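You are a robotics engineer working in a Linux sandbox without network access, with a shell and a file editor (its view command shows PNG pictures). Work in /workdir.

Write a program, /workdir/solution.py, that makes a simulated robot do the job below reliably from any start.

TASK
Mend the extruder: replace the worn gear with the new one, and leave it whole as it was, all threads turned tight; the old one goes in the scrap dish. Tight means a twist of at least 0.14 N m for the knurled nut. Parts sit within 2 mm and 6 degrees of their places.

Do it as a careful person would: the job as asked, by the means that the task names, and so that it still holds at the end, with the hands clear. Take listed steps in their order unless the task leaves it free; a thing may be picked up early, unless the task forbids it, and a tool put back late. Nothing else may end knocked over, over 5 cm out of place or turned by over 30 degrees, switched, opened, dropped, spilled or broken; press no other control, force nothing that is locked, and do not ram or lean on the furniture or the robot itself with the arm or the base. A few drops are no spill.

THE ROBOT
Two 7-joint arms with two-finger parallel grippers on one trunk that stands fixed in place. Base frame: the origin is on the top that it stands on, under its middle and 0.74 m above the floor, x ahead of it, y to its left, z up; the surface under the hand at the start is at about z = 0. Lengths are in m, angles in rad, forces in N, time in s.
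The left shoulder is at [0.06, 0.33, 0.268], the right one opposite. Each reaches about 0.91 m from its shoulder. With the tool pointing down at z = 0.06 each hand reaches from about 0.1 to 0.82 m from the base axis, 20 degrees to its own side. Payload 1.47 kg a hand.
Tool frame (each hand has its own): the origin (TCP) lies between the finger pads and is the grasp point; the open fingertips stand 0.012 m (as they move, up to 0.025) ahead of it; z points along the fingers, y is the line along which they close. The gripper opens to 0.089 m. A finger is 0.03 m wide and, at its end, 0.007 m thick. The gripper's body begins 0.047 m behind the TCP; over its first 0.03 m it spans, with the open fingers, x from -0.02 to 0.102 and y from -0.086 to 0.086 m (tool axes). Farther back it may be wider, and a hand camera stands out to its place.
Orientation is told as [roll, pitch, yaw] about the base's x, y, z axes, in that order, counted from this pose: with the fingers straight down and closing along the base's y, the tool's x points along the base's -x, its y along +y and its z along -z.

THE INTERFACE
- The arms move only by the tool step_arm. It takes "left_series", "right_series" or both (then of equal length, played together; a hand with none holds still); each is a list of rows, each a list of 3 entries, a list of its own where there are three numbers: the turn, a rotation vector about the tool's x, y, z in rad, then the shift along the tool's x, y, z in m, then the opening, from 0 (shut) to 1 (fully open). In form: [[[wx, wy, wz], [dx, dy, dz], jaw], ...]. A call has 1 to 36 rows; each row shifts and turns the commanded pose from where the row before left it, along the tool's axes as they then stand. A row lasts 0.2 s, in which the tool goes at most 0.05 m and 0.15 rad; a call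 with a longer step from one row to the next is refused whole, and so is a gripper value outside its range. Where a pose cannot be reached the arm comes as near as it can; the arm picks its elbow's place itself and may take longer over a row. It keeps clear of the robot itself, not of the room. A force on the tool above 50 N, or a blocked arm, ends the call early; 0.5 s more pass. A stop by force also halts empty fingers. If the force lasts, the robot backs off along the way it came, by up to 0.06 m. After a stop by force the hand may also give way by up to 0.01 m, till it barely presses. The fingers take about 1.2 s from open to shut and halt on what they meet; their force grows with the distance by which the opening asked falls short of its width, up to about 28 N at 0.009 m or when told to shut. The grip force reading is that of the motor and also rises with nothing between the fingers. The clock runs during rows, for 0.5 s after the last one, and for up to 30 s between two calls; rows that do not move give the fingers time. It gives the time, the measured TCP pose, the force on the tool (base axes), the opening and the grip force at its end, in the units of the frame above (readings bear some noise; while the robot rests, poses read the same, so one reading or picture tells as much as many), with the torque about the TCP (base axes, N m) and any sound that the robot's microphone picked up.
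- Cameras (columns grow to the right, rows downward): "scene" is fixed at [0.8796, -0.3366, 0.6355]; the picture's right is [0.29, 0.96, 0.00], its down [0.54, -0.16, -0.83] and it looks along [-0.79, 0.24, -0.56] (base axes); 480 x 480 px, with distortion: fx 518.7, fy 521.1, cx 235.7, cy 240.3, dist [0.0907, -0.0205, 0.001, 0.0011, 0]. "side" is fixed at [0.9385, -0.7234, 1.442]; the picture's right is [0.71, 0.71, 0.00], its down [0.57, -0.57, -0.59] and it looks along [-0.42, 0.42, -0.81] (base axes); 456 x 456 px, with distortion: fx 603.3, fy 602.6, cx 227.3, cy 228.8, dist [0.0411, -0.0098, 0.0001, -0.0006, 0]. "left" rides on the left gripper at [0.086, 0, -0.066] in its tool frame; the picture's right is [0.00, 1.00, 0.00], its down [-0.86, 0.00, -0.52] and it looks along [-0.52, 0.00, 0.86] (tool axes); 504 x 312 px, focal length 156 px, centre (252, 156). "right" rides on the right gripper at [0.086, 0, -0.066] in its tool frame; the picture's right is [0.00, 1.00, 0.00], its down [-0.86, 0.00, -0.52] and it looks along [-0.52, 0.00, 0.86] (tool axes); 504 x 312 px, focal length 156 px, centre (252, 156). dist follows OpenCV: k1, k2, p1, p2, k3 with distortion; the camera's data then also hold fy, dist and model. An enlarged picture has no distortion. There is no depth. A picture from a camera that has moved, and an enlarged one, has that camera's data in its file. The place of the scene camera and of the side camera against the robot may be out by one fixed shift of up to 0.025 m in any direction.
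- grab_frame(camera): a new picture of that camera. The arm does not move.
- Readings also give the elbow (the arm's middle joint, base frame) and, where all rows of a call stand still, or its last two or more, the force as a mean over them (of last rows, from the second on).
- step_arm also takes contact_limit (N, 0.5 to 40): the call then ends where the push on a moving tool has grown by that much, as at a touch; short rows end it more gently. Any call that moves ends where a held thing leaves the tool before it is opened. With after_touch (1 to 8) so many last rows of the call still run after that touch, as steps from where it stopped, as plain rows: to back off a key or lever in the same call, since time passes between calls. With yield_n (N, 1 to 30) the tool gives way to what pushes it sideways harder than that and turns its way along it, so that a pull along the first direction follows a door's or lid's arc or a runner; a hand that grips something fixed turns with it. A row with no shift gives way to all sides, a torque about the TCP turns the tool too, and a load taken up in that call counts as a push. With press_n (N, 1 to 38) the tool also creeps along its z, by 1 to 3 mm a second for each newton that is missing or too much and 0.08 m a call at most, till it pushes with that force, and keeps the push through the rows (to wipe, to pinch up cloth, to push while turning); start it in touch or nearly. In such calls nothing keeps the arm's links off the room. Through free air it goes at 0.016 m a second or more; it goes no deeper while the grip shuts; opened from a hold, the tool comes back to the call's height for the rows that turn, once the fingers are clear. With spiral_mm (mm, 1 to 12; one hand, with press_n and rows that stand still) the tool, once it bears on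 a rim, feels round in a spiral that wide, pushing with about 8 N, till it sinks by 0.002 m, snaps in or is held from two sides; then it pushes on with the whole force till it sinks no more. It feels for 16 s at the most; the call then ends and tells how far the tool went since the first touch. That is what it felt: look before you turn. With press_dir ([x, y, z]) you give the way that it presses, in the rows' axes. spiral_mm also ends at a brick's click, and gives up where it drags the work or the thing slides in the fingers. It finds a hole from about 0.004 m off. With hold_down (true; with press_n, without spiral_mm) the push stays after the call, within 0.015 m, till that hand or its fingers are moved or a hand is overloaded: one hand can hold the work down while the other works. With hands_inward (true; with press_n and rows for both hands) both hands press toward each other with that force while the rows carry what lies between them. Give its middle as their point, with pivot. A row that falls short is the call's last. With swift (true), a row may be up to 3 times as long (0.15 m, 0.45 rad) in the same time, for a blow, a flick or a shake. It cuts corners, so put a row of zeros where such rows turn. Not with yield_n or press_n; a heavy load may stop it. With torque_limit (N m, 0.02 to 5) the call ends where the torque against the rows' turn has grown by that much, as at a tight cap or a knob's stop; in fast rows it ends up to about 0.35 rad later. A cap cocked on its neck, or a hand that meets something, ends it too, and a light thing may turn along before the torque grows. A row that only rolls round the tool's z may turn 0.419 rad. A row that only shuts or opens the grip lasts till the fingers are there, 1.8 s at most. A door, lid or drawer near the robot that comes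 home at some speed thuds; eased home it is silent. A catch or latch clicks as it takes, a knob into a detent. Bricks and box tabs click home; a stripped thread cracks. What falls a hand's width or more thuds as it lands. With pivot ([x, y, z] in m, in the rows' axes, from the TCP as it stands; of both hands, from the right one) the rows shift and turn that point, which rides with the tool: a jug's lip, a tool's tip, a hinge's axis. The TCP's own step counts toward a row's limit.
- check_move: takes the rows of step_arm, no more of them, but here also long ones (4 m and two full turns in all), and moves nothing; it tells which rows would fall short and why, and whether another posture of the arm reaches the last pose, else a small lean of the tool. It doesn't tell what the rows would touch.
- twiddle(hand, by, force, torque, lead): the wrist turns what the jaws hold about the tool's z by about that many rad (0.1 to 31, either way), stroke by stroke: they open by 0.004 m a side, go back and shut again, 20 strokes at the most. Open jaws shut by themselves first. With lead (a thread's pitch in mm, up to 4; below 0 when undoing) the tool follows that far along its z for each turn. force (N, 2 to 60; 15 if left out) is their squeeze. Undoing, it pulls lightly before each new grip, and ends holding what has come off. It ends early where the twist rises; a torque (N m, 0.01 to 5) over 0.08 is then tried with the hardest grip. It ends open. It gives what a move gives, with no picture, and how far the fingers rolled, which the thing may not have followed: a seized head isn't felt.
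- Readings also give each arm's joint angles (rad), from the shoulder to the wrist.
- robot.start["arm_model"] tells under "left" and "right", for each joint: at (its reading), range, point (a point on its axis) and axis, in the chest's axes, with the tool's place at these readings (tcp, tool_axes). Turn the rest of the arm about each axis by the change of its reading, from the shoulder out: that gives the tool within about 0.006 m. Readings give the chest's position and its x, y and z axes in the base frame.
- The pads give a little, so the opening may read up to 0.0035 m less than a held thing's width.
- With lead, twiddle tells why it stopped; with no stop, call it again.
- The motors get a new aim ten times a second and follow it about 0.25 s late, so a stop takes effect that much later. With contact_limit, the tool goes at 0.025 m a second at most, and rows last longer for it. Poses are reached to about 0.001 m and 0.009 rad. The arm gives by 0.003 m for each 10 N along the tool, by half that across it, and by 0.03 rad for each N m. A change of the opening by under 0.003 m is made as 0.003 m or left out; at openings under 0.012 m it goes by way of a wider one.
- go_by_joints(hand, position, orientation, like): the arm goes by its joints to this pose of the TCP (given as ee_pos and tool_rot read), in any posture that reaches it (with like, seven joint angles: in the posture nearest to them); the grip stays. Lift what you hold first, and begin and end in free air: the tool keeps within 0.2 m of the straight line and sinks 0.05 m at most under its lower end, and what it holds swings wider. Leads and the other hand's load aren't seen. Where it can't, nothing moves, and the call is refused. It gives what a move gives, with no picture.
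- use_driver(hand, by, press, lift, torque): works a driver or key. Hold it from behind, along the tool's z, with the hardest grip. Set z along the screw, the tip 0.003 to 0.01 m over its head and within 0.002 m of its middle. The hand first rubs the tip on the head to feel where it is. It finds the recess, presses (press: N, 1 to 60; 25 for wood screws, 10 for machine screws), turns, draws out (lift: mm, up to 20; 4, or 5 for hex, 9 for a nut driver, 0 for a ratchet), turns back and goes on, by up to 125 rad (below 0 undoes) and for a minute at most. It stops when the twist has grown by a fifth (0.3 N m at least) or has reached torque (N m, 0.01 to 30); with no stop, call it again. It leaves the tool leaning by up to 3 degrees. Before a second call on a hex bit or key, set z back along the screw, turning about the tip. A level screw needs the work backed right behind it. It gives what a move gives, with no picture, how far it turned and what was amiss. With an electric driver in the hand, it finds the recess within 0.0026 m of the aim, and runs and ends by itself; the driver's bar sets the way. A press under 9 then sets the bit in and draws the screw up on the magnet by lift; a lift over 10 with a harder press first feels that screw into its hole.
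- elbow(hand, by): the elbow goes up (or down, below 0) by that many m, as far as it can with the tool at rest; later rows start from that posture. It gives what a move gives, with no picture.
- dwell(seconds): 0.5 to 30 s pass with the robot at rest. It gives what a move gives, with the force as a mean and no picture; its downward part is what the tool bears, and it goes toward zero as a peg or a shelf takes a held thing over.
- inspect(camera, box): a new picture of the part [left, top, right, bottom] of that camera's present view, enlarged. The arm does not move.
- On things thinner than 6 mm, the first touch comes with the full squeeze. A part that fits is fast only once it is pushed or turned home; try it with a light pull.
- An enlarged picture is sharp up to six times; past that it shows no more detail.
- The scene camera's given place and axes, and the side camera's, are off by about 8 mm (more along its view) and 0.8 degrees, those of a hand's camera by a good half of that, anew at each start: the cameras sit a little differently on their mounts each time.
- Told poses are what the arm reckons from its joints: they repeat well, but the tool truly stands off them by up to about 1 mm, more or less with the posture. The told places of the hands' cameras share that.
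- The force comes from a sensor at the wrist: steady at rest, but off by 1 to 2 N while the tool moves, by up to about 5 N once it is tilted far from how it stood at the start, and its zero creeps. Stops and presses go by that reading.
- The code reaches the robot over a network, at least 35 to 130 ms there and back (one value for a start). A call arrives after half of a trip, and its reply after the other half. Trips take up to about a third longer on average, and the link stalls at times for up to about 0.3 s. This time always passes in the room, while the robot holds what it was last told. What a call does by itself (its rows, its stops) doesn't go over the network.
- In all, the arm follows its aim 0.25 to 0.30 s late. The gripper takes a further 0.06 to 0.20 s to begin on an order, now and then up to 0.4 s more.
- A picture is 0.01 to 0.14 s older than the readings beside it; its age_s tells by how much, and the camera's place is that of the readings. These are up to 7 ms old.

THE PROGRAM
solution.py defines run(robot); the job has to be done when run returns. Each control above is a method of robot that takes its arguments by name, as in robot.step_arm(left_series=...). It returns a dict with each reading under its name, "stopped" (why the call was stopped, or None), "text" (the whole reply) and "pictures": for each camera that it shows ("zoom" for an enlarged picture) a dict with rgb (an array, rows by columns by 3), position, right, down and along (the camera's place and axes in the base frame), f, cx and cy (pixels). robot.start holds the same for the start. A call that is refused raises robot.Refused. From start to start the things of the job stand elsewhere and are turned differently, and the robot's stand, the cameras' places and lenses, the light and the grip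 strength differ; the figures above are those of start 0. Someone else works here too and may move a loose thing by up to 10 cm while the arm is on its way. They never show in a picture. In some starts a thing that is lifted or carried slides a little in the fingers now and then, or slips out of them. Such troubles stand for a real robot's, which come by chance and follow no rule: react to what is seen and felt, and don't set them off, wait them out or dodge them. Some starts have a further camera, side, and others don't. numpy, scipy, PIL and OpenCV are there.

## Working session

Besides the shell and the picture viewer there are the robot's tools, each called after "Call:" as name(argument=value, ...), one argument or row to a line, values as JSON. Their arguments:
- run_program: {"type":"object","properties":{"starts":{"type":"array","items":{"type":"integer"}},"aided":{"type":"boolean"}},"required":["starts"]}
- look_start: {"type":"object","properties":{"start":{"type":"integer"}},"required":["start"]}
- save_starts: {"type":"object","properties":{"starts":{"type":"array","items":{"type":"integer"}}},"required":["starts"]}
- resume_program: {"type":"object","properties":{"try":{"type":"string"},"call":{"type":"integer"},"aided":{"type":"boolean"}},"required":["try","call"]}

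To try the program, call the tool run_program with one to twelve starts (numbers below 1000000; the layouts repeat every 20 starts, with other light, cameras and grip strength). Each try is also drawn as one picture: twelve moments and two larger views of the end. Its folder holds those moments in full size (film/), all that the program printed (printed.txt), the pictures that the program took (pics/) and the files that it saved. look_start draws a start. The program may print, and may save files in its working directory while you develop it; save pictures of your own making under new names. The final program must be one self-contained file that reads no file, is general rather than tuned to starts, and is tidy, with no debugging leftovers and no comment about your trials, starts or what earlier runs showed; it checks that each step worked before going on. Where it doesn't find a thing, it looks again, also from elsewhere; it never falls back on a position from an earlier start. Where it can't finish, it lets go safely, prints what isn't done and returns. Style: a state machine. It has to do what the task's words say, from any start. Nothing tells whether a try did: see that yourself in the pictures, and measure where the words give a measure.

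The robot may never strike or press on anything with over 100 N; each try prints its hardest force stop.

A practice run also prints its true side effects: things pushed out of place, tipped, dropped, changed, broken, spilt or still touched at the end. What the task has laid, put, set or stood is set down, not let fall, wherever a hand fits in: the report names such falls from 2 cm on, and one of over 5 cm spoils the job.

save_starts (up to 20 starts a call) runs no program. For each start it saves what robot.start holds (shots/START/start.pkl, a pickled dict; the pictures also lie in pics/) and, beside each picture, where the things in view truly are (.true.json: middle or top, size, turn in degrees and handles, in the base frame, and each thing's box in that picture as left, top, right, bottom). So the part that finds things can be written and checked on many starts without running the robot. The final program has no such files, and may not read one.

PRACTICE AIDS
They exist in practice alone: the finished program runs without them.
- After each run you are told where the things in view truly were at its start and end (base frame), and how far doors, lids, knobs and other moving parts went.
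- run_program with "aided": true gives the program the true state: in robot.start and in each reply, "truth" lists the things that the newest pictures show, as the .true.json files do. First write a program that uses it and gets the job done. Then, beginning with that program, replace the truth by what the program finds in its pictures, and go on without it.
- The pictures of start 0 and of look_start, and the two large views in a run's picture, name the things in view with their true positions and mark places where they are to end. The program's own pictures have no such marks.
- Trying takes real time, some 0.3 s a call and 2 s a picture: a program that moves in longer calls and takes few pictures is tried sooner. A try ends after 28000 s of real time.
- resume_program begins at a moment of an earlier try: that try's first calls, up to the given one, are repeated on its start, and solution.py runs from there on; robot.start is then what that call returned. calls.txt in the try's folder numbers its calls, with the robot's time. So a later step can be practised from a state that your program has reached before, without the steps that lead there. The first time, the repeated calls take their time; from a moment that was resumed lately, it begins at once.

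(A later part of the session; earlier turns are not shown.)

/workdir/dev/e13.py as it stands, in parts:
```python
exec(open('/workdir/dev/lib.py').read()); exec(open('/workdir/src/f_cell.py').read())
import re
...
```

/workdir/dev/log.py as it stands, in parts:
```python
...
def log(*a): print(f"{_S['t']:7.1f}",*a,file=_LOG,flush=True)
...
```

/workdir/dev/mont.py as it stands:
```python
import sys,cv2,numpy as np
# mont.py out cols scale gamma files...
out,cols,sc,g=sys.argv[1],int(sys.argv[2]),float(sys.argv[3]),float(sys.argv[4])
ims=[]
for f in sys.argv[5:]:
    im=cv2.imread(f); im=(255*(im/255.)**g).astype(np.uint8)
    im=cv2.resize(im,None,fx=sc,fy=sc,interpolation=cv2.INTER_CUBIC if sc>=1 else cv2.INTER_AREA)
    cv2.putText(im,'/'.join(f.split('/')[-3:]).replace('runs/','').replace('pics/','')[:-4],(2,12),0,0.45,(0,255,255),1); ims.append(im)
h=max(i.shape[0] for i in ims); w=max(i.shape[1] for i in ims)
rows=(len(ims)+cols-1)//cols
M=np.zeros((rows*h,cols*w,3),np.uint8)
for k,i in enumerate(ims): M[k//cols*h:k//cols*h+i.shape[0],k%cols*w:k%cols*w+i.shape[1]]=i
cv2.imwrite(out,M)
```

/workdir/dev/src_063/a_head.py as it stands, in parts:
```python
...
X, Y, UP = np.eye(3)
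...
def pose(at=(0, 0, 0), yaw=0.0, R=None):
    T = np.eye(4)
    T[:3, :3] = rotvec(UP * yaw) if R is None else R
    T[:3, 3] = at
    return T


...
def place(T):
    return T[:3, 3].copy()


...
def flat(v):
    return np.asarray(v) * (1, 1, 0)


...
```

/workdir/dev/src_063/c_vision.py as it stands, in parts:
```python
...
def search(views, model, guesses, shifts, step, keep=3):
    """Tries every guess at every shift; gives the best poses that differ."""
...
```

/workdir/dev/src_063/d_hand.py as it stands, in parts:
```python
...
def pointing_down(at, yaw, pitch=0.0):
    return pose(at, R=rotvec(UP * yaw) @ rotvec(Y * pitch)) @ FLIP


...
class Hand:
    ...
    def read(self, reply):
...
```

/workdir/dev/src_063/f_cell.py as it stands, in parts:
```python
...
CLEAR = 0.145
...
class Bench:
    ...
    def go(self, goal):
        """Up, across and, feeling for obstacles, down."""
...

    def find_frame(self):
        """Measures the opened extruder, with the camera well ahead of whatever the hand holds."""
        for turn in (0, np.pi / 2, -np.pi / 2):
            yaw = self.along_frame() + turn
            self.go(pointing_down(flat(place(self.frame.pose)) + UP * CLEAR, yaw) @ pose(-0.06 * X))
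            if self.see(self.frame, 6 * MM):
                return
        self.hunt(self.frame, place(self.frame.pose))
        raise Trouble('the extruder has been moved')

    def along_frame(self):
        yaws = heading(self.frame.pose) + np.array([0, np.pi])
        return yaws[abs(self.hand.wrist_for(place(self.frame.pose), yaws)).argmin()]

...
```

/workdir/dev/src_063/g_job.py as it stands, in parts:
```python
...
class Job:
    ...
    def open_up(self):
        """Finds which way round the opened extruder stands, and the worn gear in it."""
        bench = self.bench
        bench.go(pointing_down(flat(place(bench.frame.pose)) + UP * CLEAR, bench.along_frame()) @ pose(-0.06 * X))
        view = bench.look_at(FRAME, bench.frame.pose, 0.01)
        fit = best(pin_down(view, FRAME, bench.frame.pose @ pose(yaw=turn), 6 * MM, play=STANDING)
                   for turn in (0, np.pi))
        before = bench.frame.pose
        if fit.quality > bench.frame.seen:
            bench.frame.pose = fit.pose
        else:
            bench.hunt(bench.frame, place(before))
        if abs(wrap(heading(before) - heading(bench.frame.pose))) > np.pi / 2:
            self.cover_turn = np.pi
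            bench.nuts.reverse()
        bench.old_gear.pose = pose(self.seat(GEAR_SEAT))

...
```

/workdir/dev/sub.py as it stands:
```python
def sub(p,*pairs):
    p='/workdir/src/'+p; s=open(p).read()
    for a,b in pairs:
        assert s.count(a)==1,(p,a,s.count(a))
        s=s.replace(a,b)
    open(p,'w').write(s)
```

```bash
cd /workdir; python3 dev/mont.py /tmp/m133.png 3 1.0 0.7 runs/062_start133/v/0070.png runs/062_start133/v/0075.png runs/062_start133/v/0094.png; python3 - <<'E'
import glob,re,numpy as np
rows=[]
for f in sorted(glob.glob('/workdir/runs/06[0-2]*/log.txt')):
    L=open(f).read().split('\n'); st=None; last=None
    for l in L:
        m=re.search(r'STATE (\w+)',l)
        if m: st=m.group(1)
        m=re.search(r'accept extruder v\d+ (\w+) q(\S+) \[(.*?)\]',l)
        if m:
            p=np.array(m.group(3).split(),float)
            if st=='fit_cover' and last is not None:
                rows.append((f.split('/')[-2],m.group(1),float(m.group(2)),np.linalg.norm((p-last)[:2]))); last=None
            elif st=='fit_gear': last=p
d=np.array([r[3] for r in rows]); q=np.array([r[2] for r in rows])
print(len(rows),np.percentile(d,[50,75,90,100]),np.percentile(q,[0,10,25,50,90]))
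print([r for r in rows if r[3]>0.9 or r[2]<0.52])
E
```

```text
35 [0.33955854 0.67413393 0.98430482 2.06613165] [0.48 0.5  0.52 0.58 0.65]
[('060_start105', 'True', 0.55, np.float64(1.0867382389517757)), ('060_start107', 'True', 0.49, np.float64(0.49244289008979025)), ('061_start112', 'True', 0.48, np.float64(0.6063827174317971)), ('061_start115', 'True', 0.5, np.float64(0.25)), ('061_start116', 'True', 0.51, np.float64(0.6963476143421274)), ('061_start119', 'True', 0.57, np.float64(1.0547511554864528)), ('062_start133', 'True', 0.5, np.float64(2.0661316511781034)), ('062_start137', 'True', 0.5, np.float64(0.39661064030102494)), ('062_start138', 'True', 0.49, np.float64(0.20223748416155576)), ('062_start139', 'True', 0.65, np.float64(1.2675172582651488))]
```

View /tmp/m133.png

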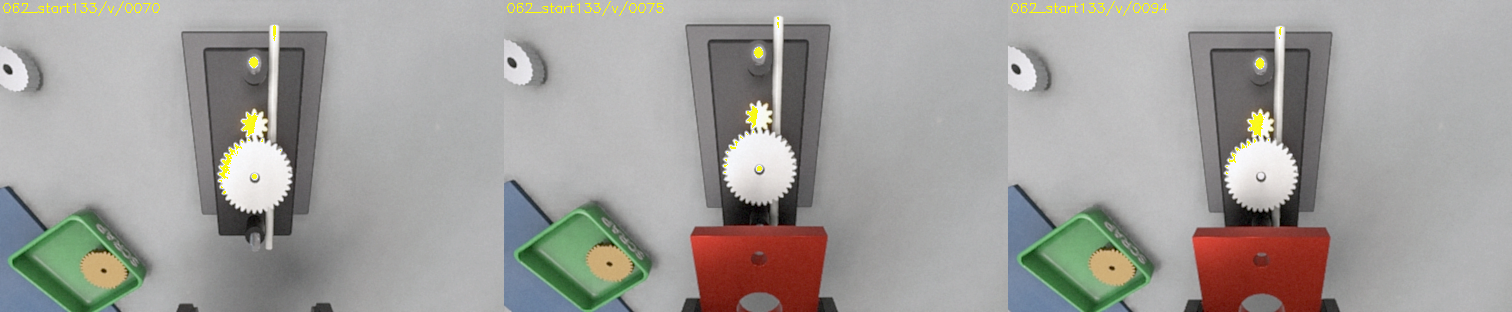

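```bash
cd /workdir; python3 - <<'E'
import sys; sys.path.insert(0,'dev')
from sub import sub
sub('f_cell.py',('''    def find_frame(self):
        """Measures the opened extruder, with the camera well ahead of whatever the hand holds."""
        for turn in (0, np.pi / 2, -np.pi / 2):
            yaw = self.along_frame() + turn
            self.go(pointing_down(flat(place(self.frame.pose)) + UP * CLEAR, yaw) @ pose(-0.06 * X))
''','''    def face_frame(self, turn=0.0):
        """Brings the camera over the extruder, well ahead of whatever the hand holds."""
        self.go(pointing_down(flat(place(self.frame.pose)) + UP * CLEAR, self.along_frame() + turn) @ pose(-0.07 * X))

    def find_frame(self):
        """Measures the opened extruder."""
        for turn in (0, np.pi / 2, -np.pi / 2):
            self.face_frame(turn)
'''))
sub('g_job.py',('''        bench.go(pointing_down(flat(place(bench.frame.pose)) + UP * CLEAR, bench.along_frame()) @ pose(-0.06 * X))
''','''        bench.face_frame()
'''))
E
dev/build.sh; awk 'length>120' src/*.py
```

```text
1781 solution.py
```

Call:
run_program(
  starts=[134,135,136,140,141,142,143,144,145,146,147,148],
)

```text
start 134: the program ran to its end; ended at 726 s after 526 calls; force stops 0; side effects: none; picture: runs/064_start134/film.png
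truly, at the start (base frame, m): extruder middle [0.293, -0.171, 0.045], turned 118.0 degrees; new gear middle [0.452, 0.048, 0.015], turned -28.0 degrees; extruder cover middle [0.291, -0.167, 0.08], turned 118.0 degrees; knurled nut middle [0.308, -0.2, 0.09], turned 118.0 degrees; knurled nut middle [0.274, -0.134, 0.09], turned 118.0 degrees; worn gear middle [0.288, -0.162, 0.067], turned 118.0 degrees; scrap dish top [0.369, 0.057, 0.01], turned -116.0 degrees; parts board middle [0.41, 0.037, 0.009], turned 64.0 degrees; scrap dish middle [0.369, 0.057, 0.017], turned 64.0 degrees
truly, at the end (base frame, m): extruder middle [0.291, -0.169, 0.045], turned 118.0 degrees; new gear middle [0.286, -0.16, 0.067], turned -54.0 degrees; extruder cover middle [0.29, -0.166, 0.08], turned 118.0 degrees; knurled nut middle [0.306, -0.198, 0.09], turned -130.0 degrees; knurled nut middle [0.272, -0.133, 0.09], turned -153.0 degrees; worn gear middle [0.369, 0.057, 0.019], turned 106.0 degrees; scrap dish top [0.369, 0.057, 0.01], turned -116.0 degrees; scrap dish middle [0.369, 0.057, 0.017], turned 64.0 degrees; parts board middle [0.41, 0.037, 0.009], turned 64.0 degrees
The extruder is mended.

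start 135: the program ran to its end; ended at 711 s after 524 calls; force stops 0; side effects: none; picture: runs/064_start135/film.png
truly, at the start (base frame, m): extruder middle [0.318, -0.024, 0.045], turned 126.0 degrees; new gear middle [0.442, 0.235, 0.015], turned 157.0 degrees; extruder cover middle [0.315, -0.021, 0.08], turned 126.0 degrees; knurled nut middle [0.337, -0.051, 0.09], turned 126.0 degrees; knurled nut middle [0.294, 0.009, 0.09], turned 126.0 degrees; worn gear middle [0.312, -0.016, 0.067], turned 126.0 degrees; scrap dish top [0.326, 0.187, 0.01], turned -87.0 degrees; parts board middle [0.355, 0.213, 0.009], turned 75.0 degrees; scrap dish middle [0.326, 0.187, 0.017], turned 93.0 degrees
truly, at the end (base frame, m): extruder middle [0.308, -0.03, 0.045], turned 127.0 degrees; new gear middle [0.302, -0.022, 0.067], turned -137.0 degrees; extruder cover middle [0.306, -0.027, 0.08], turned 127.0 degrees; knurled nut middle [0.328, -0.056, 0.09], turned 106.0 degrees; knurled nut middle [0.283, 0.002, 0.09], turned 88.0 degrees; worn gear middle [0.324, 0.186, 0.019], turned 58.0 degrees; scrap dish top [0.326, 0.187, 0.01], turned -87.0 degrees; scrap dish middle [0.326, 0.187, 0.017], turned 93.0 degrees; parts board middle [0.355, 0.213, 0.009], turned 75.0 degrees; orange t-shirt middle [0.335, 0.616, 0.026], its own corners (two of the hem, then the upper outer ends) [[0.424, 0.569, 0.002], [0.307, 0.687, 0.002], [0.288, 0.665, 0.016], [0.358, 0.542, 0.001]], the middle of its top edge [0.227, 0.68, 0.008], 20% lying open
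The extruder is mended.

start 136: the program ran to its end; ended at 701 s after 530 calls; force stops 0; side effects: none; picture: runs/064_start136/film.png
truly, at the start (base frame, m): extruder middle [0.236, -0.144, 0.045], turned 88.0 degrees; new gear middle [0.31, 0.064, 0.015], turned -132.0 degrees; extruder cover middle [0.236, -0.14, 0.08], turned 88.0 degrees; knurled nut middle [0.234, -0.177, 0.09], turned 88.0 degrees; knurled nut middle [0.237, -0.103, 0.09], turned 88.0 degrees; worn gear middle [0.236, -0.134, 0.067], turned 88.0 degrees; scrap dish top [0.306, -0.024, 0.01], turned 1.0 degrees; scrap dish middle [0.306, -0.024, 0.017], turned -179.0 degrees; parts board middle [0.244, 0.033, 0.009], turned 84.0 degrees
truly, at the end (base frame, m): extruder middle [0.234, -0.143, 0.045], turned 88.0 degrees; new gear middle [0.234, -0.133, 0.067], turned -160.0 degrees; extruder cover middle [0.234, -0.14, 0.08], turned 88.0 degrees; knurled nut middle [0.232, -0.176, 0.09], turned -88.0 degrees; knurled nut middle [0.235, -0.102, 0.09], turned -162.0 degrees; worn gear middle [0.306, -0.024, 0.019], turned 131.0 degrees; scrap dish top [0.306, -0.024, 0.01], turned 1.0 degrees; scrap dish middle [0.306, -0.024, 0.017], turned -179.0 degrees; parts board middle [0.244, 0.033, 0.009], turned 84.0 degrees
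The extruder is mended.

start 140: the program ran to its end; ended at 688 s after 528 calls; force stops 0; side effects: none; picture: runs/064_start140/film.png
truly, at the start (base frame, m): extruder middle [0.271, -0.154, 0.045], turned 110.0 degrees; new gear middle [0.434, 0.092, 0.015], turned 76.0 degrees; extruder cover middle [0.269, -0.15, 0.08], turned 110.0 degrees; knurled nut middle [0.282, -0.185, 0.09], turned 110.0 degrees; knurled nut middle [0.256, -0.115, 0.09], turned 110.0 degrees; worn gear middle [0.267, -0.145, 0.067], turned 110.0 degrees; scrap dish top [0.332, 0.079, 0.01], turned 135.0 degrees; parts board middle [0.409, 0.098, 0.009], turned 87.0 degrees; scrap dish middle [0.332, 0.079, 0.017], turned -45.0 degrees
truly, at the end (base frame, m): extruder middle [0.27, -0.151, 0.045], turned 110.0 degrees; new gear middle [0.266, -0.142, 0.067], turned 33.0 degrees; extruder cover middle [0.269, -0.147, 0.08], turned 110.0 degrees; knurled nut middle [0.281, -0.182, 0.09], turned -45.0 degrees; knurled nut middle [0.255, -0.112, 0.09], turned 113.0 degrees; worn gear middle [0.331, 0.079, 0.019], turned 175.0 degrees; scrap dish top [0.332, 0.079, 0.01], turned 135.0 degrees; scrap dish middle [0.332, 0.079, 0.017], turned -45.0 degrees; parts board middle [0.409, 0.098, 0.009], turned 87.0 degrees
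The extruder is mended.

start 141: the program ran to its end; ended at 681 s after 526 calls; force stops 0; side effects: none; picture: runs/064_start141/film.png
truly, at the start (base frame, m): extruder middle [0.214, -0.116, 0.045], turned 52.0 degrees; new gear middle [0.313, 0.089, 0.015], turned 116.0 degrees; extruder cover middle [0.217, -0.113, 0.08], turned 52.0 degrees; knurled nut middle [0.194, -0.142, 0.09], turned 52.0 degrees; knurled nut middle [0.239, -0.084, 0.09], turned 52.0 degrees; worn gear middle [0.22, -0.108, 0.067], turned 52.0 degrees; scrap dish top [0.242, 0.044, 0.01], turned -54.0 degrees; parts board middle [0.264, 0.064, 0.009], turned 116.0 degrees; scrap dish middle [0.242, 0.044, 0.017], turned 126.0 degrees
truly, at the end (base frame, m): extruder middle [0.212, -0.112, 0.045], turned 54.0 degrees; new gear middle [0.218, -0.104, 0.067], turned -21.0 degrees; extruder cover middle [0.215, -0.108, 0.08], turned 54.0 degrees; knurled nut middle [0.193, -0.139, 0.09], turned 44.0 degrees; knurled nut middle [0.236, -0.079, 0.09], turned 77.0 degrees; worn gear middle [0.241, 0.043, 0.019], turned 163.0 degrees; scrap dish top [0.242, 0.044, 0.01], turned -54.0 degrees; scrap dish middle [0.242, 0.044, 0.017], turned 126.0 degrees; parts board middle [0.264, 0.064, 0.009], turned 117.0 degrees
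The extruder is mended.

start 142: the program ran to its end; ended at 767 s after 564 calls; force stops 0; side effects: none; picture: runs/064_start142/film.png
truly, at the start (base frame, m): extruder middle [0.281, -0.217, 0.045], turned 120.0 degrees; new gear middle [0.33, 0.055, 0.015], turned -75.0 degrees; extruder cover middle [0.279, -0.214, 0.08], turned 120.0 degrees; knurled nut middle [0.297, -0.246, 0.09], turned 120.0 degrees; knurled nut middle [0.26, -0.182, 0.09], turned 120.0 degrees; worn gear middle [0.276, -0.209, 0.067], turned 120.0 degrees; scrap dish top [0.258, 0.008, 0.01], turned 8.0 degrees; scrap dish middle [0.258, 0.008, 0.017], turned -172.0 degrees; parts board middle [0.303, 0.05, 0.009], turned 103.0 degrees
truly, at the end (base frame, m): extruder middle [0.279, -0.214, 0.045], turned 118.0 degrees; new gear middle [0.275, -0.205, 0.067], turned -137.0 degrees; extruder cover middle [0.278, -0.211, 0.08], turned 118.0 degrees; knurled nut middle [0.295, -0.243, 0.09], turned -162.0 degrees; knurled nut middle [0.26, -0.178, 0.09], turned 76.0 degrees; worn gear middle [0.257, 0.007, 0.019], turned 150.0 degrees; scrap dish top [0.258, 0.008, 0.01], turned 8.0 degrees; scrap dish middle [0.258, 0.008, 0.017], turned -172.0 degrees; parts board middle [0.303, 0.05, 0.009], turned 103.0 degrees
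start_nut: the extruder has been moved
start_nut: the extruder has been moved
The extruder is mended.

start 143: the program ran to its end; ended at 717 s after 525 calls; force stops 0; side effects: none; picture: runs/064_start143/film.png
truly, at the start (base frame, m): extruder middle [0.381, -0.181, 0.045], turned 105.0 degrees; new gear middle [0.389, 0.016, 0.015], turned -85.0 degrees; extruder cover middle [0.38, -0.177, 0.08], turned 105.0 degrees; knurled nut middle [0.389, -0.212, 0.09], turned 105.0 degrees; knurled nut middle [0.37, -0.141, 0.09], turned 105.0 degrees; worn gear middle [0.378, -0.171, 0.067], turned 105.0 degrees; scrap dish top [0.264, 0.047, 0.01], turned -112.0 degrees; parts board middle [0.305, 0.03, 0.009], turned 68.0 degrees; scrap dish middle [0.264, 0.047, 0.017], turned 68.0 degrees
truly, at the end (base frame, m): extruder middle [0.38, -0.179, 0.045], turned 106.0 degrees; new gear middle [0.377, -0.17, 0.067], turned -27.0 degrees; extruder cover middle [0.378, -0.176, 0.08], turned 106.0 degrees; knurled nut middle [0.389, -0.211, 0.09], turned 110.0 degrees; knurled nut middle [0.368, -0.14, 0.09], turned 53.0 degrees; worn gear middle [0.264, 0.048, 0.019], turned 29.0 degrees; scrap dish top [0.264, 0.047, 0.01], turned -112.0 degrees; scrap dish middle [0.264, 0.047, 0.017], turned 68.0 degrees; parts board middle [0.305, 0.03, 0.009], turned 68.0 degrees; orange t-shirt middle [0.285, 0.466, 0.026], its own corners (two of the hem, then the upper outer ends) [[0.374, 0.419, 0.002], [0.257, 0.537, 0.002], [0.238, 0.515, 0.016], [0.307, 0.392, 0.001]], the middle of its top edge [0.177, 0.53, 0.008], 20% lying open
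The extruder is mended.

start 144: the program ran to its end; ended at 773 s after 559 calls; force stops 0; side effects: none; picture: runs/064_start144/film.png
truly, at the start (base frame, m): extruder middle [0.362, -0.018, 0.045], turned 176.0 degrees; new gear middle [0.306, 0.195, 0.009], turned 108.0 degrees; extruder cover middle [0.358, -0.018, 0.08], turned 176.0 degrees; knurled nut middle [0.395, -0.021, 0.09], turned 176.0 degrees; knurled nut middle [0.322, -0.015, 0.09], turned 176.0 degrees; worn gear middle [0.352, -0.018, 0.067], turned 176.0 degrees; scrap dish top [0.196, 0.152, 0.01], turned -81.0 degrees; parts board middle [0.209, 0.195, 0.009], turned 135.0 degrees; scrap dish middle [0.196, 0.152, 0.017], turned 99.0 degrees
truly, at the end (base frame, m): extruder middle [0.362, -0.019, 0.045], turned 176.0 degrees; new gear middle [0.352, -0.018, 0.067], turned 41.0 degrees; extruder cover middle [0.359, -0.018, 0.08], turned 176.0 degrees; knurled nut middle [0.395, -0.021, 0.09], turned 133.0 degrees; knurled nut middle [0.321, -0.016, 0.09], turned -64.0 degrees; worn gear middle [0.196, 0.152, 0.019], turned 144.0 degrees; scrap dish top [0.196, 0.153, 0.01], turned -81.0 degrees; scrap dish middle [0.196, 0.153, 0.017], turned 99.0 degrees; parts board middle [0.209, 0.195, 0.009], turned 135.0 degrees
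fit_cover: the cover has slipped out
The extruder is mended.

start 145: the program ran to its end; ended at 757 s after 552 calls; force stops 0; side effects: none; picture: runs/064_start145/film.png
truly, at the start (base frame, m): extruder middle [0.262, -0.18, 0.045], turned 39.0 degrees; new gear middle [0.301, 0.044, 0.015], turned -18.0 degrees; extruder cover middle [0.265, -0.177, 0.08], turned 39.0 degrees; knurled nut middle [0.236, -0.2, 0.09], turned 39.0 degrees; knurled nut middle [0.293, -0.154, 0.09], turned 39.0 degrees; worn gear middle [0.269, -0.173, 0.067], turned 39.0 degrees; scrap dish top [0.212, 0.022, 0.01], turned 148.0 degrees; parts board middle [0.239, 0.011, 0.009], turned 114.0 degrees; scrap dish middle [0.212, 0.022, 0.017], turned -32.0 degrees
truly, at the end (base frame, m): extruder middle [0.262, -0.178, 0.045], turned 37.0 degrees; new gear middle [0.27, -0.172, 0.067], turned -24.0 degrees; extruder cover middle [0.264, -0.176, 0.08], turned 37.0 degrees; knurled nut middle [0.235, -0.198, 0.09], turned 132.0 degrees; knurled nut middle [0.294, -0.153, 0.09], turned -169.0 degrees; worn gear middle [0.212, 0.022, 0.019], turned 105.0 degrees; scrap dish top [0.212, 0.022, 0.01], turned 148.0 degrees; scrap dish middle [0.212, 0.022, 0.017], turned -32.0 degrees; parts board middle [0.239, 0.011, 0.009], turned 114.0 degrees
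The extruder is mended.

start 146: the program ran to its end; ended at 953 s after 605 calls; force stops 0; side effects: none; picture: runs/064_start146/film.png
truly, at the start (base frame, m): extruder middle [0.267, -0.045, 0.045], turned -179.0 degrees; new gear middle [0.353, 0.145, 0.01], turned 147.0 degrees; extruder cover middle [0.263, -0.045, 0.08], turned -179.0 degrees; knurled nut middle [0.3, -0.045, 0.09], turned -179.0 degrees; knurled nut middle [0.226, -0.046, 0.09], turned -179.0 degrees; worn gear middle [0.257, -0.046, 0.067], turned -179.0 degrees; scrap dish top [0.168, 0.084, 0.009], turned 33.0 degrees; parts board middle [0.246, 0.15, 0.009], turned 93.0 degrees; scrap dish middle [0.168, 0.083, 0.016], turned -147.0 degrees
truly, at the end (base frame, m): extruder middle [0.266, -0.046, 0.045], turned 180.0 degrees; new gear middle [0.256, -0.047, 0.067], turned -21.0 degrees; extruder cover middle [0.262, -0.047, 0.08], turned -180.0 degrees; knurled nut middle [0.299, -0.046, 0.09], turned -138.0 degrees; knurled nut middle [0.225, -0.046, 0.09], turned -91.0 degrees; worn gear middle [0.17, 0.082, 0.018], turned 168.0 degrees; scrap dish top [0.169, 0.086, 0.009], turned 33.0 degrees; scrap dish middle [0.169, 0.085, 0.016], turned -147.0 degrees; parts board middle [0.247, 0.151, 0.009], turned 93.0 degrees; orange t-shirt middle [0.235, 0.566, 0.026], its own corners (two of the hem, then the upper outer ends) [[0.324, 0.519, 0.002], [0.207, 0.637, 0.002], [0.188, 0.615, 0.016], [0.258, 0.492, 0.001]], the middle of its top edge [0.127, 0.63, 0.008], 20% lying open
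fit_gear: the new gear did not lie well in the fingers
fit_cover: a finger met something beside the cover
The extruder is mended.

start 147: the program ran to its end; ended at 694 s after 527 calls; force stops 0; side effects: none; picture: runs/064_start147/film.png
truly, at the start (base frame, m): extruder middle [0.423, -0.081, 0.045], turned 111.0 degrees; new gear middle [0.384, 0.174, 0.015], turned 91.0 degrees; extruder cover middle [0.421, -0.077, 0.08], turned 111.0 degrees; knurled nut middle [0.434, -0.112, 0.09], turned 111.0 degrees; knurled nut middle [0.408, -0.042, 0.09], turned 111.0 degrees; worn gear middle [0.419, -0.071, 0.067], turned 111.0 degrees; scrap dish top [0.238, 0.119, 0.01], turned -123.0 degrees; parts board middle [0.329, 0.174, 0.009], turned 91.0 degrees; scrap dish middle [0.238, 0.119, 0.017], turned 57.0 degrees
truly, at the end (base frame, m): extruder middle [0.423, -0.083, 0.045], turned 109.0 degrees; new gear middle [0.42, -0.074, 0.067], turned 143.0 degrees; extruder cover middle [0.422, -0.079, 0.08], turned 109.0 degrees; knurled nut middle [0.433, -0.114, 0.09], turned 177.0 degrees; knurled nut middle [0.41, -0.044, 0.09], turned 52.0 degrees; worn gear middle [0.237, 0.119, 0.019], turned 111.0 degrees; scrap dish top [0.238, 0.119, 0.01], turned -123.0 degrees; scrap dish middle [0.238, 0.119, 0.017], turned 57.0 degrees; orange t-shirt middle [0.335, 0.566, 0.026], its own corners (two of the hem, then the upper outer ends) [[0.424, 0.519, 0.002], [0.307, 0.637, 0.002], [0.288, 0.615, 0.016], [0.357, 0.492, 0.001]], the middle of its top edge [0.227, 0.63, 0.008], 20% lying open; parts board middle [0.329, 0.174, 0.009], turned 91.0 degrees
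park_nut: stopped in row 13 (right hand): the held thing left the tool; the commanded pose is now the measured one
The extruder is mended.

start 148: the program ran to its end; ended at 751 s after 553 calls; force stops 0; side effects: none; picture: runs/064_start148/film.png
truly, at the start (base frame, m): extruder middle [0.356, -0.181, 0.045], turned 61.0 degrees; new gear middle [0.444, 0.119, 0.015], turned -150.0 degrees; extruder cover middle [0.358, -0.177, 0.08], turned 61.0 degrees; knurled nut middle [0.34, -0.21, 0.09], turned 61.0 degrees; knurled nut middle [0.376, -0.145, 0.09], turned 61.0 degrees; worn gear middle [0.36, -0.172, 0.067], turned 61.0 degrees; scrap dish top [0.329, 0.038, 0.01], turned 84.0 degrees; scrap dish middle [0.329, 0.038, 0.017], turned -96.0 degrees; parts board middle [0.361, 0.097, 0.009], turned 108.0 degrees
truly, at the end (base frame, m): extruder middle [0.356, -0.18, 0.045], turned 60.0 degrees; new gear middle [0.361, -0.172, 0.067], turned 121.0 degrees; extruder cover middle [0.358, -0.177, 0.08], turned 60.0 degrees; knurled nut middle [0.339, -0.209, 0.09], turned -127.0 degrees; knurled nut middle [0.376, -0.145, 0.09], turned -179.0 degrees; worn gear middle [0.327, 0.038, 0.019], turned 121.0 degrees; scrap dish top [0.329, 0.038, 0.01], turned 84.0 degrees; scrap dish middle [0.329, 0.038, 0.017], turned -96.0 degrees; parts board middle [0.361, 0.097, 0.009], turned 108.0 degrees
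fit_cover: the cover does not stand between the fingers
The extruder is mended.
```

```bash
cd /workdir; cp -r src dev/src_064; dev/tr 064_start142 12; echo; dev/tr 064_start148 10; echo;  dev/tr 064_start146 12 | tail -14; python3 - <<'E'
import glob,re,numpy as np
rows=[]
for f in sorted(glob.glob('/workdir/runs/064*/log.txt')):
    L=open(f).read().split('\n'); st=None; last=None; qs=[]
    for l in L:
        m=re.search(r'STATE (\w+)',l)
        if m: st=m.group(1)
        m=re.search(r'accept extruder v\d+ (\w+) q(\S+) \[(.*?)\]',l)
        if m:
            p=np.array(m.group(3).split(),float); qs.append(m.group(2))
            if st=='fit_cover' and last is not None:
                qs.append(round(np.linalg.norm((p-last)[:2]),2)); last=None
            elif st=='fit_gear': last=p
    print(f[-12:-8],qs, sum('AIM' in l for l in L))
E
```

```text
 468.2 . l [365.4 -90.5 27.6] y2.30 wr0.16 ex0.18 F [ 0.5 0.4 -0.3] w 0.0335 
 469.4 . l [365.5 -90.6 27.6] y2.30 wr0.16 ex0.18 F [ 0.6 0.5 -0.2] w 0.0215 
 471.4 . l [365.5 -90.8 48.5] y2.30 wr0.16 ex0.17 F [ 0.1 0. -0.2] w 0.0215 
 471.4 grip nut v87 True q0.80 [ 0.28 -0.17 -14.83] yaw 80.1 tilt [0.1 0.6] | at [365.63 -90.23 33.74]
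 471.4 CARRY nut [366. -90. 49.] -> [ 288. -258. 145.]
 471.4 z [48, 63, 63, 63, 63, 63, 88, 88, 93, 123, 128, 128, 133, 133, 133, 133, 145]
 475.6 . l [ 288.5 -258.8 143.7] y-2.15 wr2.14 ex0.12 F [ 0.8 0.6 -0.7] w 0.0215 
 475.6 CARRY nut [ 288. -258. 144.] -> [ 289. -207. 145.]
 475.6 z [143, 143, 143, 143, 143, 143, 143, 143, 143, 143, 143, 143, 143, 143, 143, 143, 143, 145]
 479.9 . l [ 288.9 -207.9 145.8] y1.98 wr0.08 ex0.15 F [ 0.2 0. -0.3] w 0.0215 
 479.9 detect COVER v89 q0.67 [ 278. -213.1 83.56] yaw 119.0 tilt [-2. -0.]
 479.9 accept cover v89 True q0.67 [ 278. -213.1 83.56] yaw 119.0 tilt [-2. -0.]
 479.9 TROUBLE start_nut Trouble('the extruder has been moved')
--
 479.9 STATE start_nut 0 min elbow x 0.036
 479.9 CARRY nut [ 289. -207. 146.] -> [ 285. -235. 145.]
 479.9 z [145, 145, 145, 145, 145]
 481.9 . l [ 286. -235.8 145. ] y2.36 wr0.48 ex0.15 F [ 0.5 0.8 -0.8] w 0.0215 
 481.9 CARRY nut [ 286. -235. 145.] -> [ 288. -258. 145.]
 481.9 z [145, 145, 145, 145, 145, 145, 145, 145, 145, 145, 145, 145, 145, 145, 145]
 485.4 . l [ 288.1 -259. 144.4] y-2.15 wr2.13 ex0.12 F [ 0.6 0. -0.3] w 0.0215 
 485.4 CARRY nut [ 288. -259. 144.] -> [ 289. -207. 145.]
 485.4 z [143, 143, 143, 143, 143, 143, 143, 143, 143, 143, 143, 143, 143, 143, 143, 143, 143, 145]
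 489.7 . l [ 289.9 -207.4 146.1] y1.97 wr0.08 ex0.15 F [ 0.4 0.2 -0.1] w 0.0215 
 489.7 detect COVER v92 q0.67 [ 278.08 -213.29 83.27] yaw 119.1 tilt [-1.8 1.1]
 489.7 accept cover v92 True q0.67 [ 278.08 -213.29 83.27] yaw 119.1 tilt [-1.8 1.1]
 489.7 TROUBLE start_nut Trouble('the extruder has been moved')

 395.6 STATE fit_cover 0 min elbow x 0.016
 395.6 z [145, 145, 145, 145, 145, 145, 145, 145, 145, 145, 145, 145, 145]
 398.9 . l [ 229.6 -143.6 144.4] y-0.49 wr-2.40 ex0.10 F [-0.1 -0.3 -0.5] w 0.0461 
 398.9 accept cover v74 True q0.99 [ 229.33 -144.89 5.82] yaw -27.9 tilt [-0.5 0. ]
 400.3 . l [ 229.7 -143.6 144.5] y-0.49 wr-2.40 ex0.10 F [-0.2 -0.3 -0.4] w 0.06 
 401.1 . l [ 229.9 -145.6 145.8] y-0.49 wr-2.40 ex0.10 F [ 0. -0.5 -0.4] w 0.06 
 405.7 . l [ 228.9 -144. 47.9] y-0.49 wr-2.37 ex0.12 F [-0.1 -0.4 -0.5] w 0.06 
 407.6 . l [ 229.9 -144.9 21.8] y-0.49 wr-2.39 ex0.12 F [-0.2 -0.5 -0.4] w 0.06 
 407.6 detect COVER v75 q0.21 [ 235.1 -139.93 0.74] yaw -28.3 tilt [-1.1 -0.9]
 407.6 accept cover v75 False q0.21 [ 235.1 -139.93 0.74] yaw -28.3 tilt [-1.1 -0.9]
 407.6 TROUBLE fit_cover Trouble('the cover does not stand between the fingers')

--
 601.2 . r [259.1 -46.6 144.5] y-3.14 wr-1.23 ex0.11 F [-0.7 -0.4 -0.4] w 0.0464 
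 602.3 . r [192.3 -48. 144.8] y-3.14 wr-1.43 ex0.11 F [-0.7 -0.5 -0.5] w 0.0464 
 602.3 accept extruder v100 True q0.76 [262.63 -46.82 83.41] yaw 179.9 tilt [0. 0.]
 602.3 accept new gear v101 True q0.95 [257.96 -47.14 75.88] yaw -169.7 tilt [ 0.4 -0.3]
 602.3 STATE fit_cover 0 min elbow x -0.0249
 602.3 z [144, 144, 144, 144, 144, 144, 145]
 604.5 . r [ 330.2 -199.9 145.9] y-2.63 wr-0.53 ex0.08 F [-0.5 -0.5 0. ] w 0.0464 
 604.5 accept cover v102 True q1.00 [ 330.88 -199.03 6.29] yaw 29.5 tilt [0.6 0.2]
 605.8 . r [ 330.3 -199.8 145.4] y-2.63 wr-0.54 ex0.08 F [-0.6 -0.5 -0.4] w 0.0604 
 606.7 . r [ 331.1 -198.6 145.2] y-2.63 wr-0.54 ex0.08 F [-0.5 -0.8 -0.4] w 0.0604 
 611.2 . r [ 330.8 -198.4 48.2] y-2.63 wr-0.59 ex0.12 F [-0.8 -0.6 0. ] w 0.0604 
 613.0 . r [ 331.6 -199.5 28.7] y-2.62 wr-0.58 ex0.14 F [-0.5 -0.2 0.8] w 0.0604 r 5  FORCE 
 613.0 TROUBLE fit_cover Trouble('a finger met something beside the cover')
t134 ['0.68', '0.65', '0.59', np.float64(0.23)] 4
t135 ['0.80', '0.71', '0.78', np.float64(0.29)] 4
t136 ['0.71', '0.68', '0.64', np.float64(0.19)] 4
t140 ['0.89', '0.81', '0.80', np.float64(0.16)] 4
t141 ['0.93', '0.80', '0.78', np.float64(0.28)] 4
t142 ['0.64', '0.65', '0.59', np.float64(0.16)] 4
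t143 ['0.85', '0.79', '0.79', np.float64(0.16)] 4
t144 ['0.87', '0.76', '0.82', np.float64(0.1)] 4
t145 ['0.89', '0.84', '0.82', np.float64(0.4)] 4
t146 ['0.77', '0.79', '0.76', '0.67', np.float64(0.47)] 4
t147 ['0.81', '0.82', '0.70', np.float64(0.48)] 4
t148 ['0.79', '0.77', '0.77', np.float64(0.21)] 4
```

```bash
cd /workdir; grep -n "accept cover\|STATE start_nut\|stud \[" runs/064_start142/log.txt | sed 's/  */ /g' | cut -c1-120; python3 dev/mont.py /tmp/m142.png 3 1.0 1.0 runs/064_start142/v/00{84,88,89,90,91,92,93,94}.png runs/064_start146/v/0102.png; grep "accept cover" runs/064_start146/log.txt | sed 's/  */ /g' | tail -9; grep "accept cover" runs/064_start148/log.txt | sed 's/  */ /g' | tail -11; grep -n "SEEN" src/c_vision.py src/e_find.py | head
```

```text
60: 45.6 accept cover v15 True q0.67 [ 279.17 -214.06 83.12] yaw 119.5 tilt [-0.2 -0.1]
149: 180.0 accept cover v31 True q0.71 [ 278.74 -214.32 83. ] yaw 119.5 tilt [-1. -0.3]
225: 294.2 accept cover v45 True q0.78 [ 277.95 -212.86 84.06] yaw 119.1 tilt [0.4 0.6]
230: 299.5 accept cover v46 True q0.82 [ 278.32 -212.35 83.27] yaw 118.8 tilt [ 0.1 -0.2]
245: 319.1 accept cover v49 True q0.92 [200.7 -99.8 6.58] yaw -0.8 tilt [-0.6 -0.4]
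334: 425.5 accept cover v74 True q0.89 [200.6 -99.52 6.45] yaw -0.7 tilt [-0.8 -0.3]
339: 433.7 accept cover v75 True q0.85 [ 200.23 -100.04 7.43] yaw -0.8 tilt [-0.3 -0.1]
367: 454.9 accept cover v82 True q0.79 [ 278.03 -213.69 84.14] yaw 119.4 tilt [0.2 0.6]
368: 454.9 STATE start_nut 0 min elbow x 0.036
370: 455.9 accept cover v83 True q0.79 [ 278.13 -213.37 83.97] yaw 119.4 tilt [0.2 0.4]
391: 479.9 accept cover v89 True q0.67 [ 278. -213.1 83.56] yaw 119.0 tilt [-2. -0.]
394: 479.9 STATE start_nut 0 min elbow x 0.036
405: 489.7 accept cover v92 True q0.67 [ 278.08 -213.29 83.27] yaw 119.1 tilt [-1.8 1.1]
408: 489.7 STATE start_nut 0 min elbow x 0.036
415: 495.3 stud [ 296.65 -244.34 97.88] by cover [ 296.65 -244.34 97.88]
489: 615.7 STATE start_nut 1 min elbow x 0.036
493: 617.5 accept cover v108 True q0.72 [ 278.55 -213.15 83.86] yaw 119.7 tilt [0. 0.4]
510: 637.8 stud [ 260.52 -180.07 97.88] by cover [ 261.04 -180.91 97.88]
587: 759.0 accept cover v127 True q0.77 [ 278.03 -210.86 83.17] yaw 118.0 tilt [-0.7 -0.3]
592: 761.1 accept cover v129 True q0.74 [ 277.96 -211.13 83.52] yaw 117.9 tilt [-1.2 -0.2]
 620.3 accept cover v103 False q0.14 [ 318.96 -200.82 10.9 ] yaw 29.3 tilt [ 1.4 -7.4]
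 622.1 accept cover v105 True q0.91 [ 253.19 -183.18 6.64] yaw 29.4 tilt [0.5 0. ]
 626.8 accept cover v106 True q0.98 [ 254.76 -184.37 6.45] yaw 29.4 tilt [0.8 0.3]
 635.0 accept cover v107 True q0.83 [ 255.57 -183.79 7.33] yaw 29.5 tilt [0.4 0. ]
 657.8 accept cover v115 True q0.92 [262.67 -47.23 82.81] yaw -0.4 tilt [ 0.2 -0.6]
 660.1 accept cover v116 True q0.94 [262.78 -47.06 83.34] yaw -0.1 tilt [ 0.1 -0.3]
 804.9 accept cover v135 True q0.87 [264.28 -46.61 84.07] yaw 0.1 tilt [-0. -0.4]
 944.9 accept cover v154 True q0.82 [261.89 -47.08 82.92] yaw 0.1 tilt [-0.1 -0.4]
 947.0 accept cover v156 True q0.83 [261.62 -47.07 83.53] yaw 0.0 tilt [-0.1 -0.4]
 398.9 accept cover v74 True q0.99 [ 229.33 -144.89 5.82] yaw -27.9 tilt [-0.5 0. ]
 407.6 accept cover v75 False q0.21 [ 235.1 -139.93 0.74] yaw -28.3 tilt [-1.1 -0.9]
 415.8 accept cover v76 False q0.16 [ 232.57 -132.08 0.33] yaw -29.5 tilt [-0.7 2.4]
 420.5 accept cover v78 True q0.98 [154.16 -79.62 5.31] yaw 150.9 tilt [ 0.2 -0.2]
 425.4 accept cover v79 True q0.99 [154.67 -80.21 6.2 ] yaw -29.2 tilt [ 0.3 -0.2]
 433.6 accept cover v80 True q0.78 [154.47 -80.3 6.87] yaw -29.2 tilt [-0. -0.1]
 458.9 accept cover v87 True q0.93 [ 357.28 -177.26 82.24] yaw 61.9 tilt [0.1 0.1]
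 463.7 accept cover v88 True q0.96 [ 356.94 -176.9 82.54] yaw 62.1 tilt [-0.4 0.3]
 604.4 accept cover v105 True q0.90 [ 356.19 -177.82 83.31] yaw 60.8 tilt [-0.5 0.5]
 743.5 accept cover v123 True q0.85 [ 356.32 -177.26 83.35] yaw 60.4 tilt [-0.6 0.7]
 745.7 accept cover v125 True q0.86 [ 356.69 -176.91 82.98] yaw 60.3 tilt [-0.4 0.5]
src/e_find.py:15:SEEN, CLEARLY_SEEN = 0.58, 0.75
src/e_find.py:76:    if fit.quality < CLEARLY_SEEN:
```

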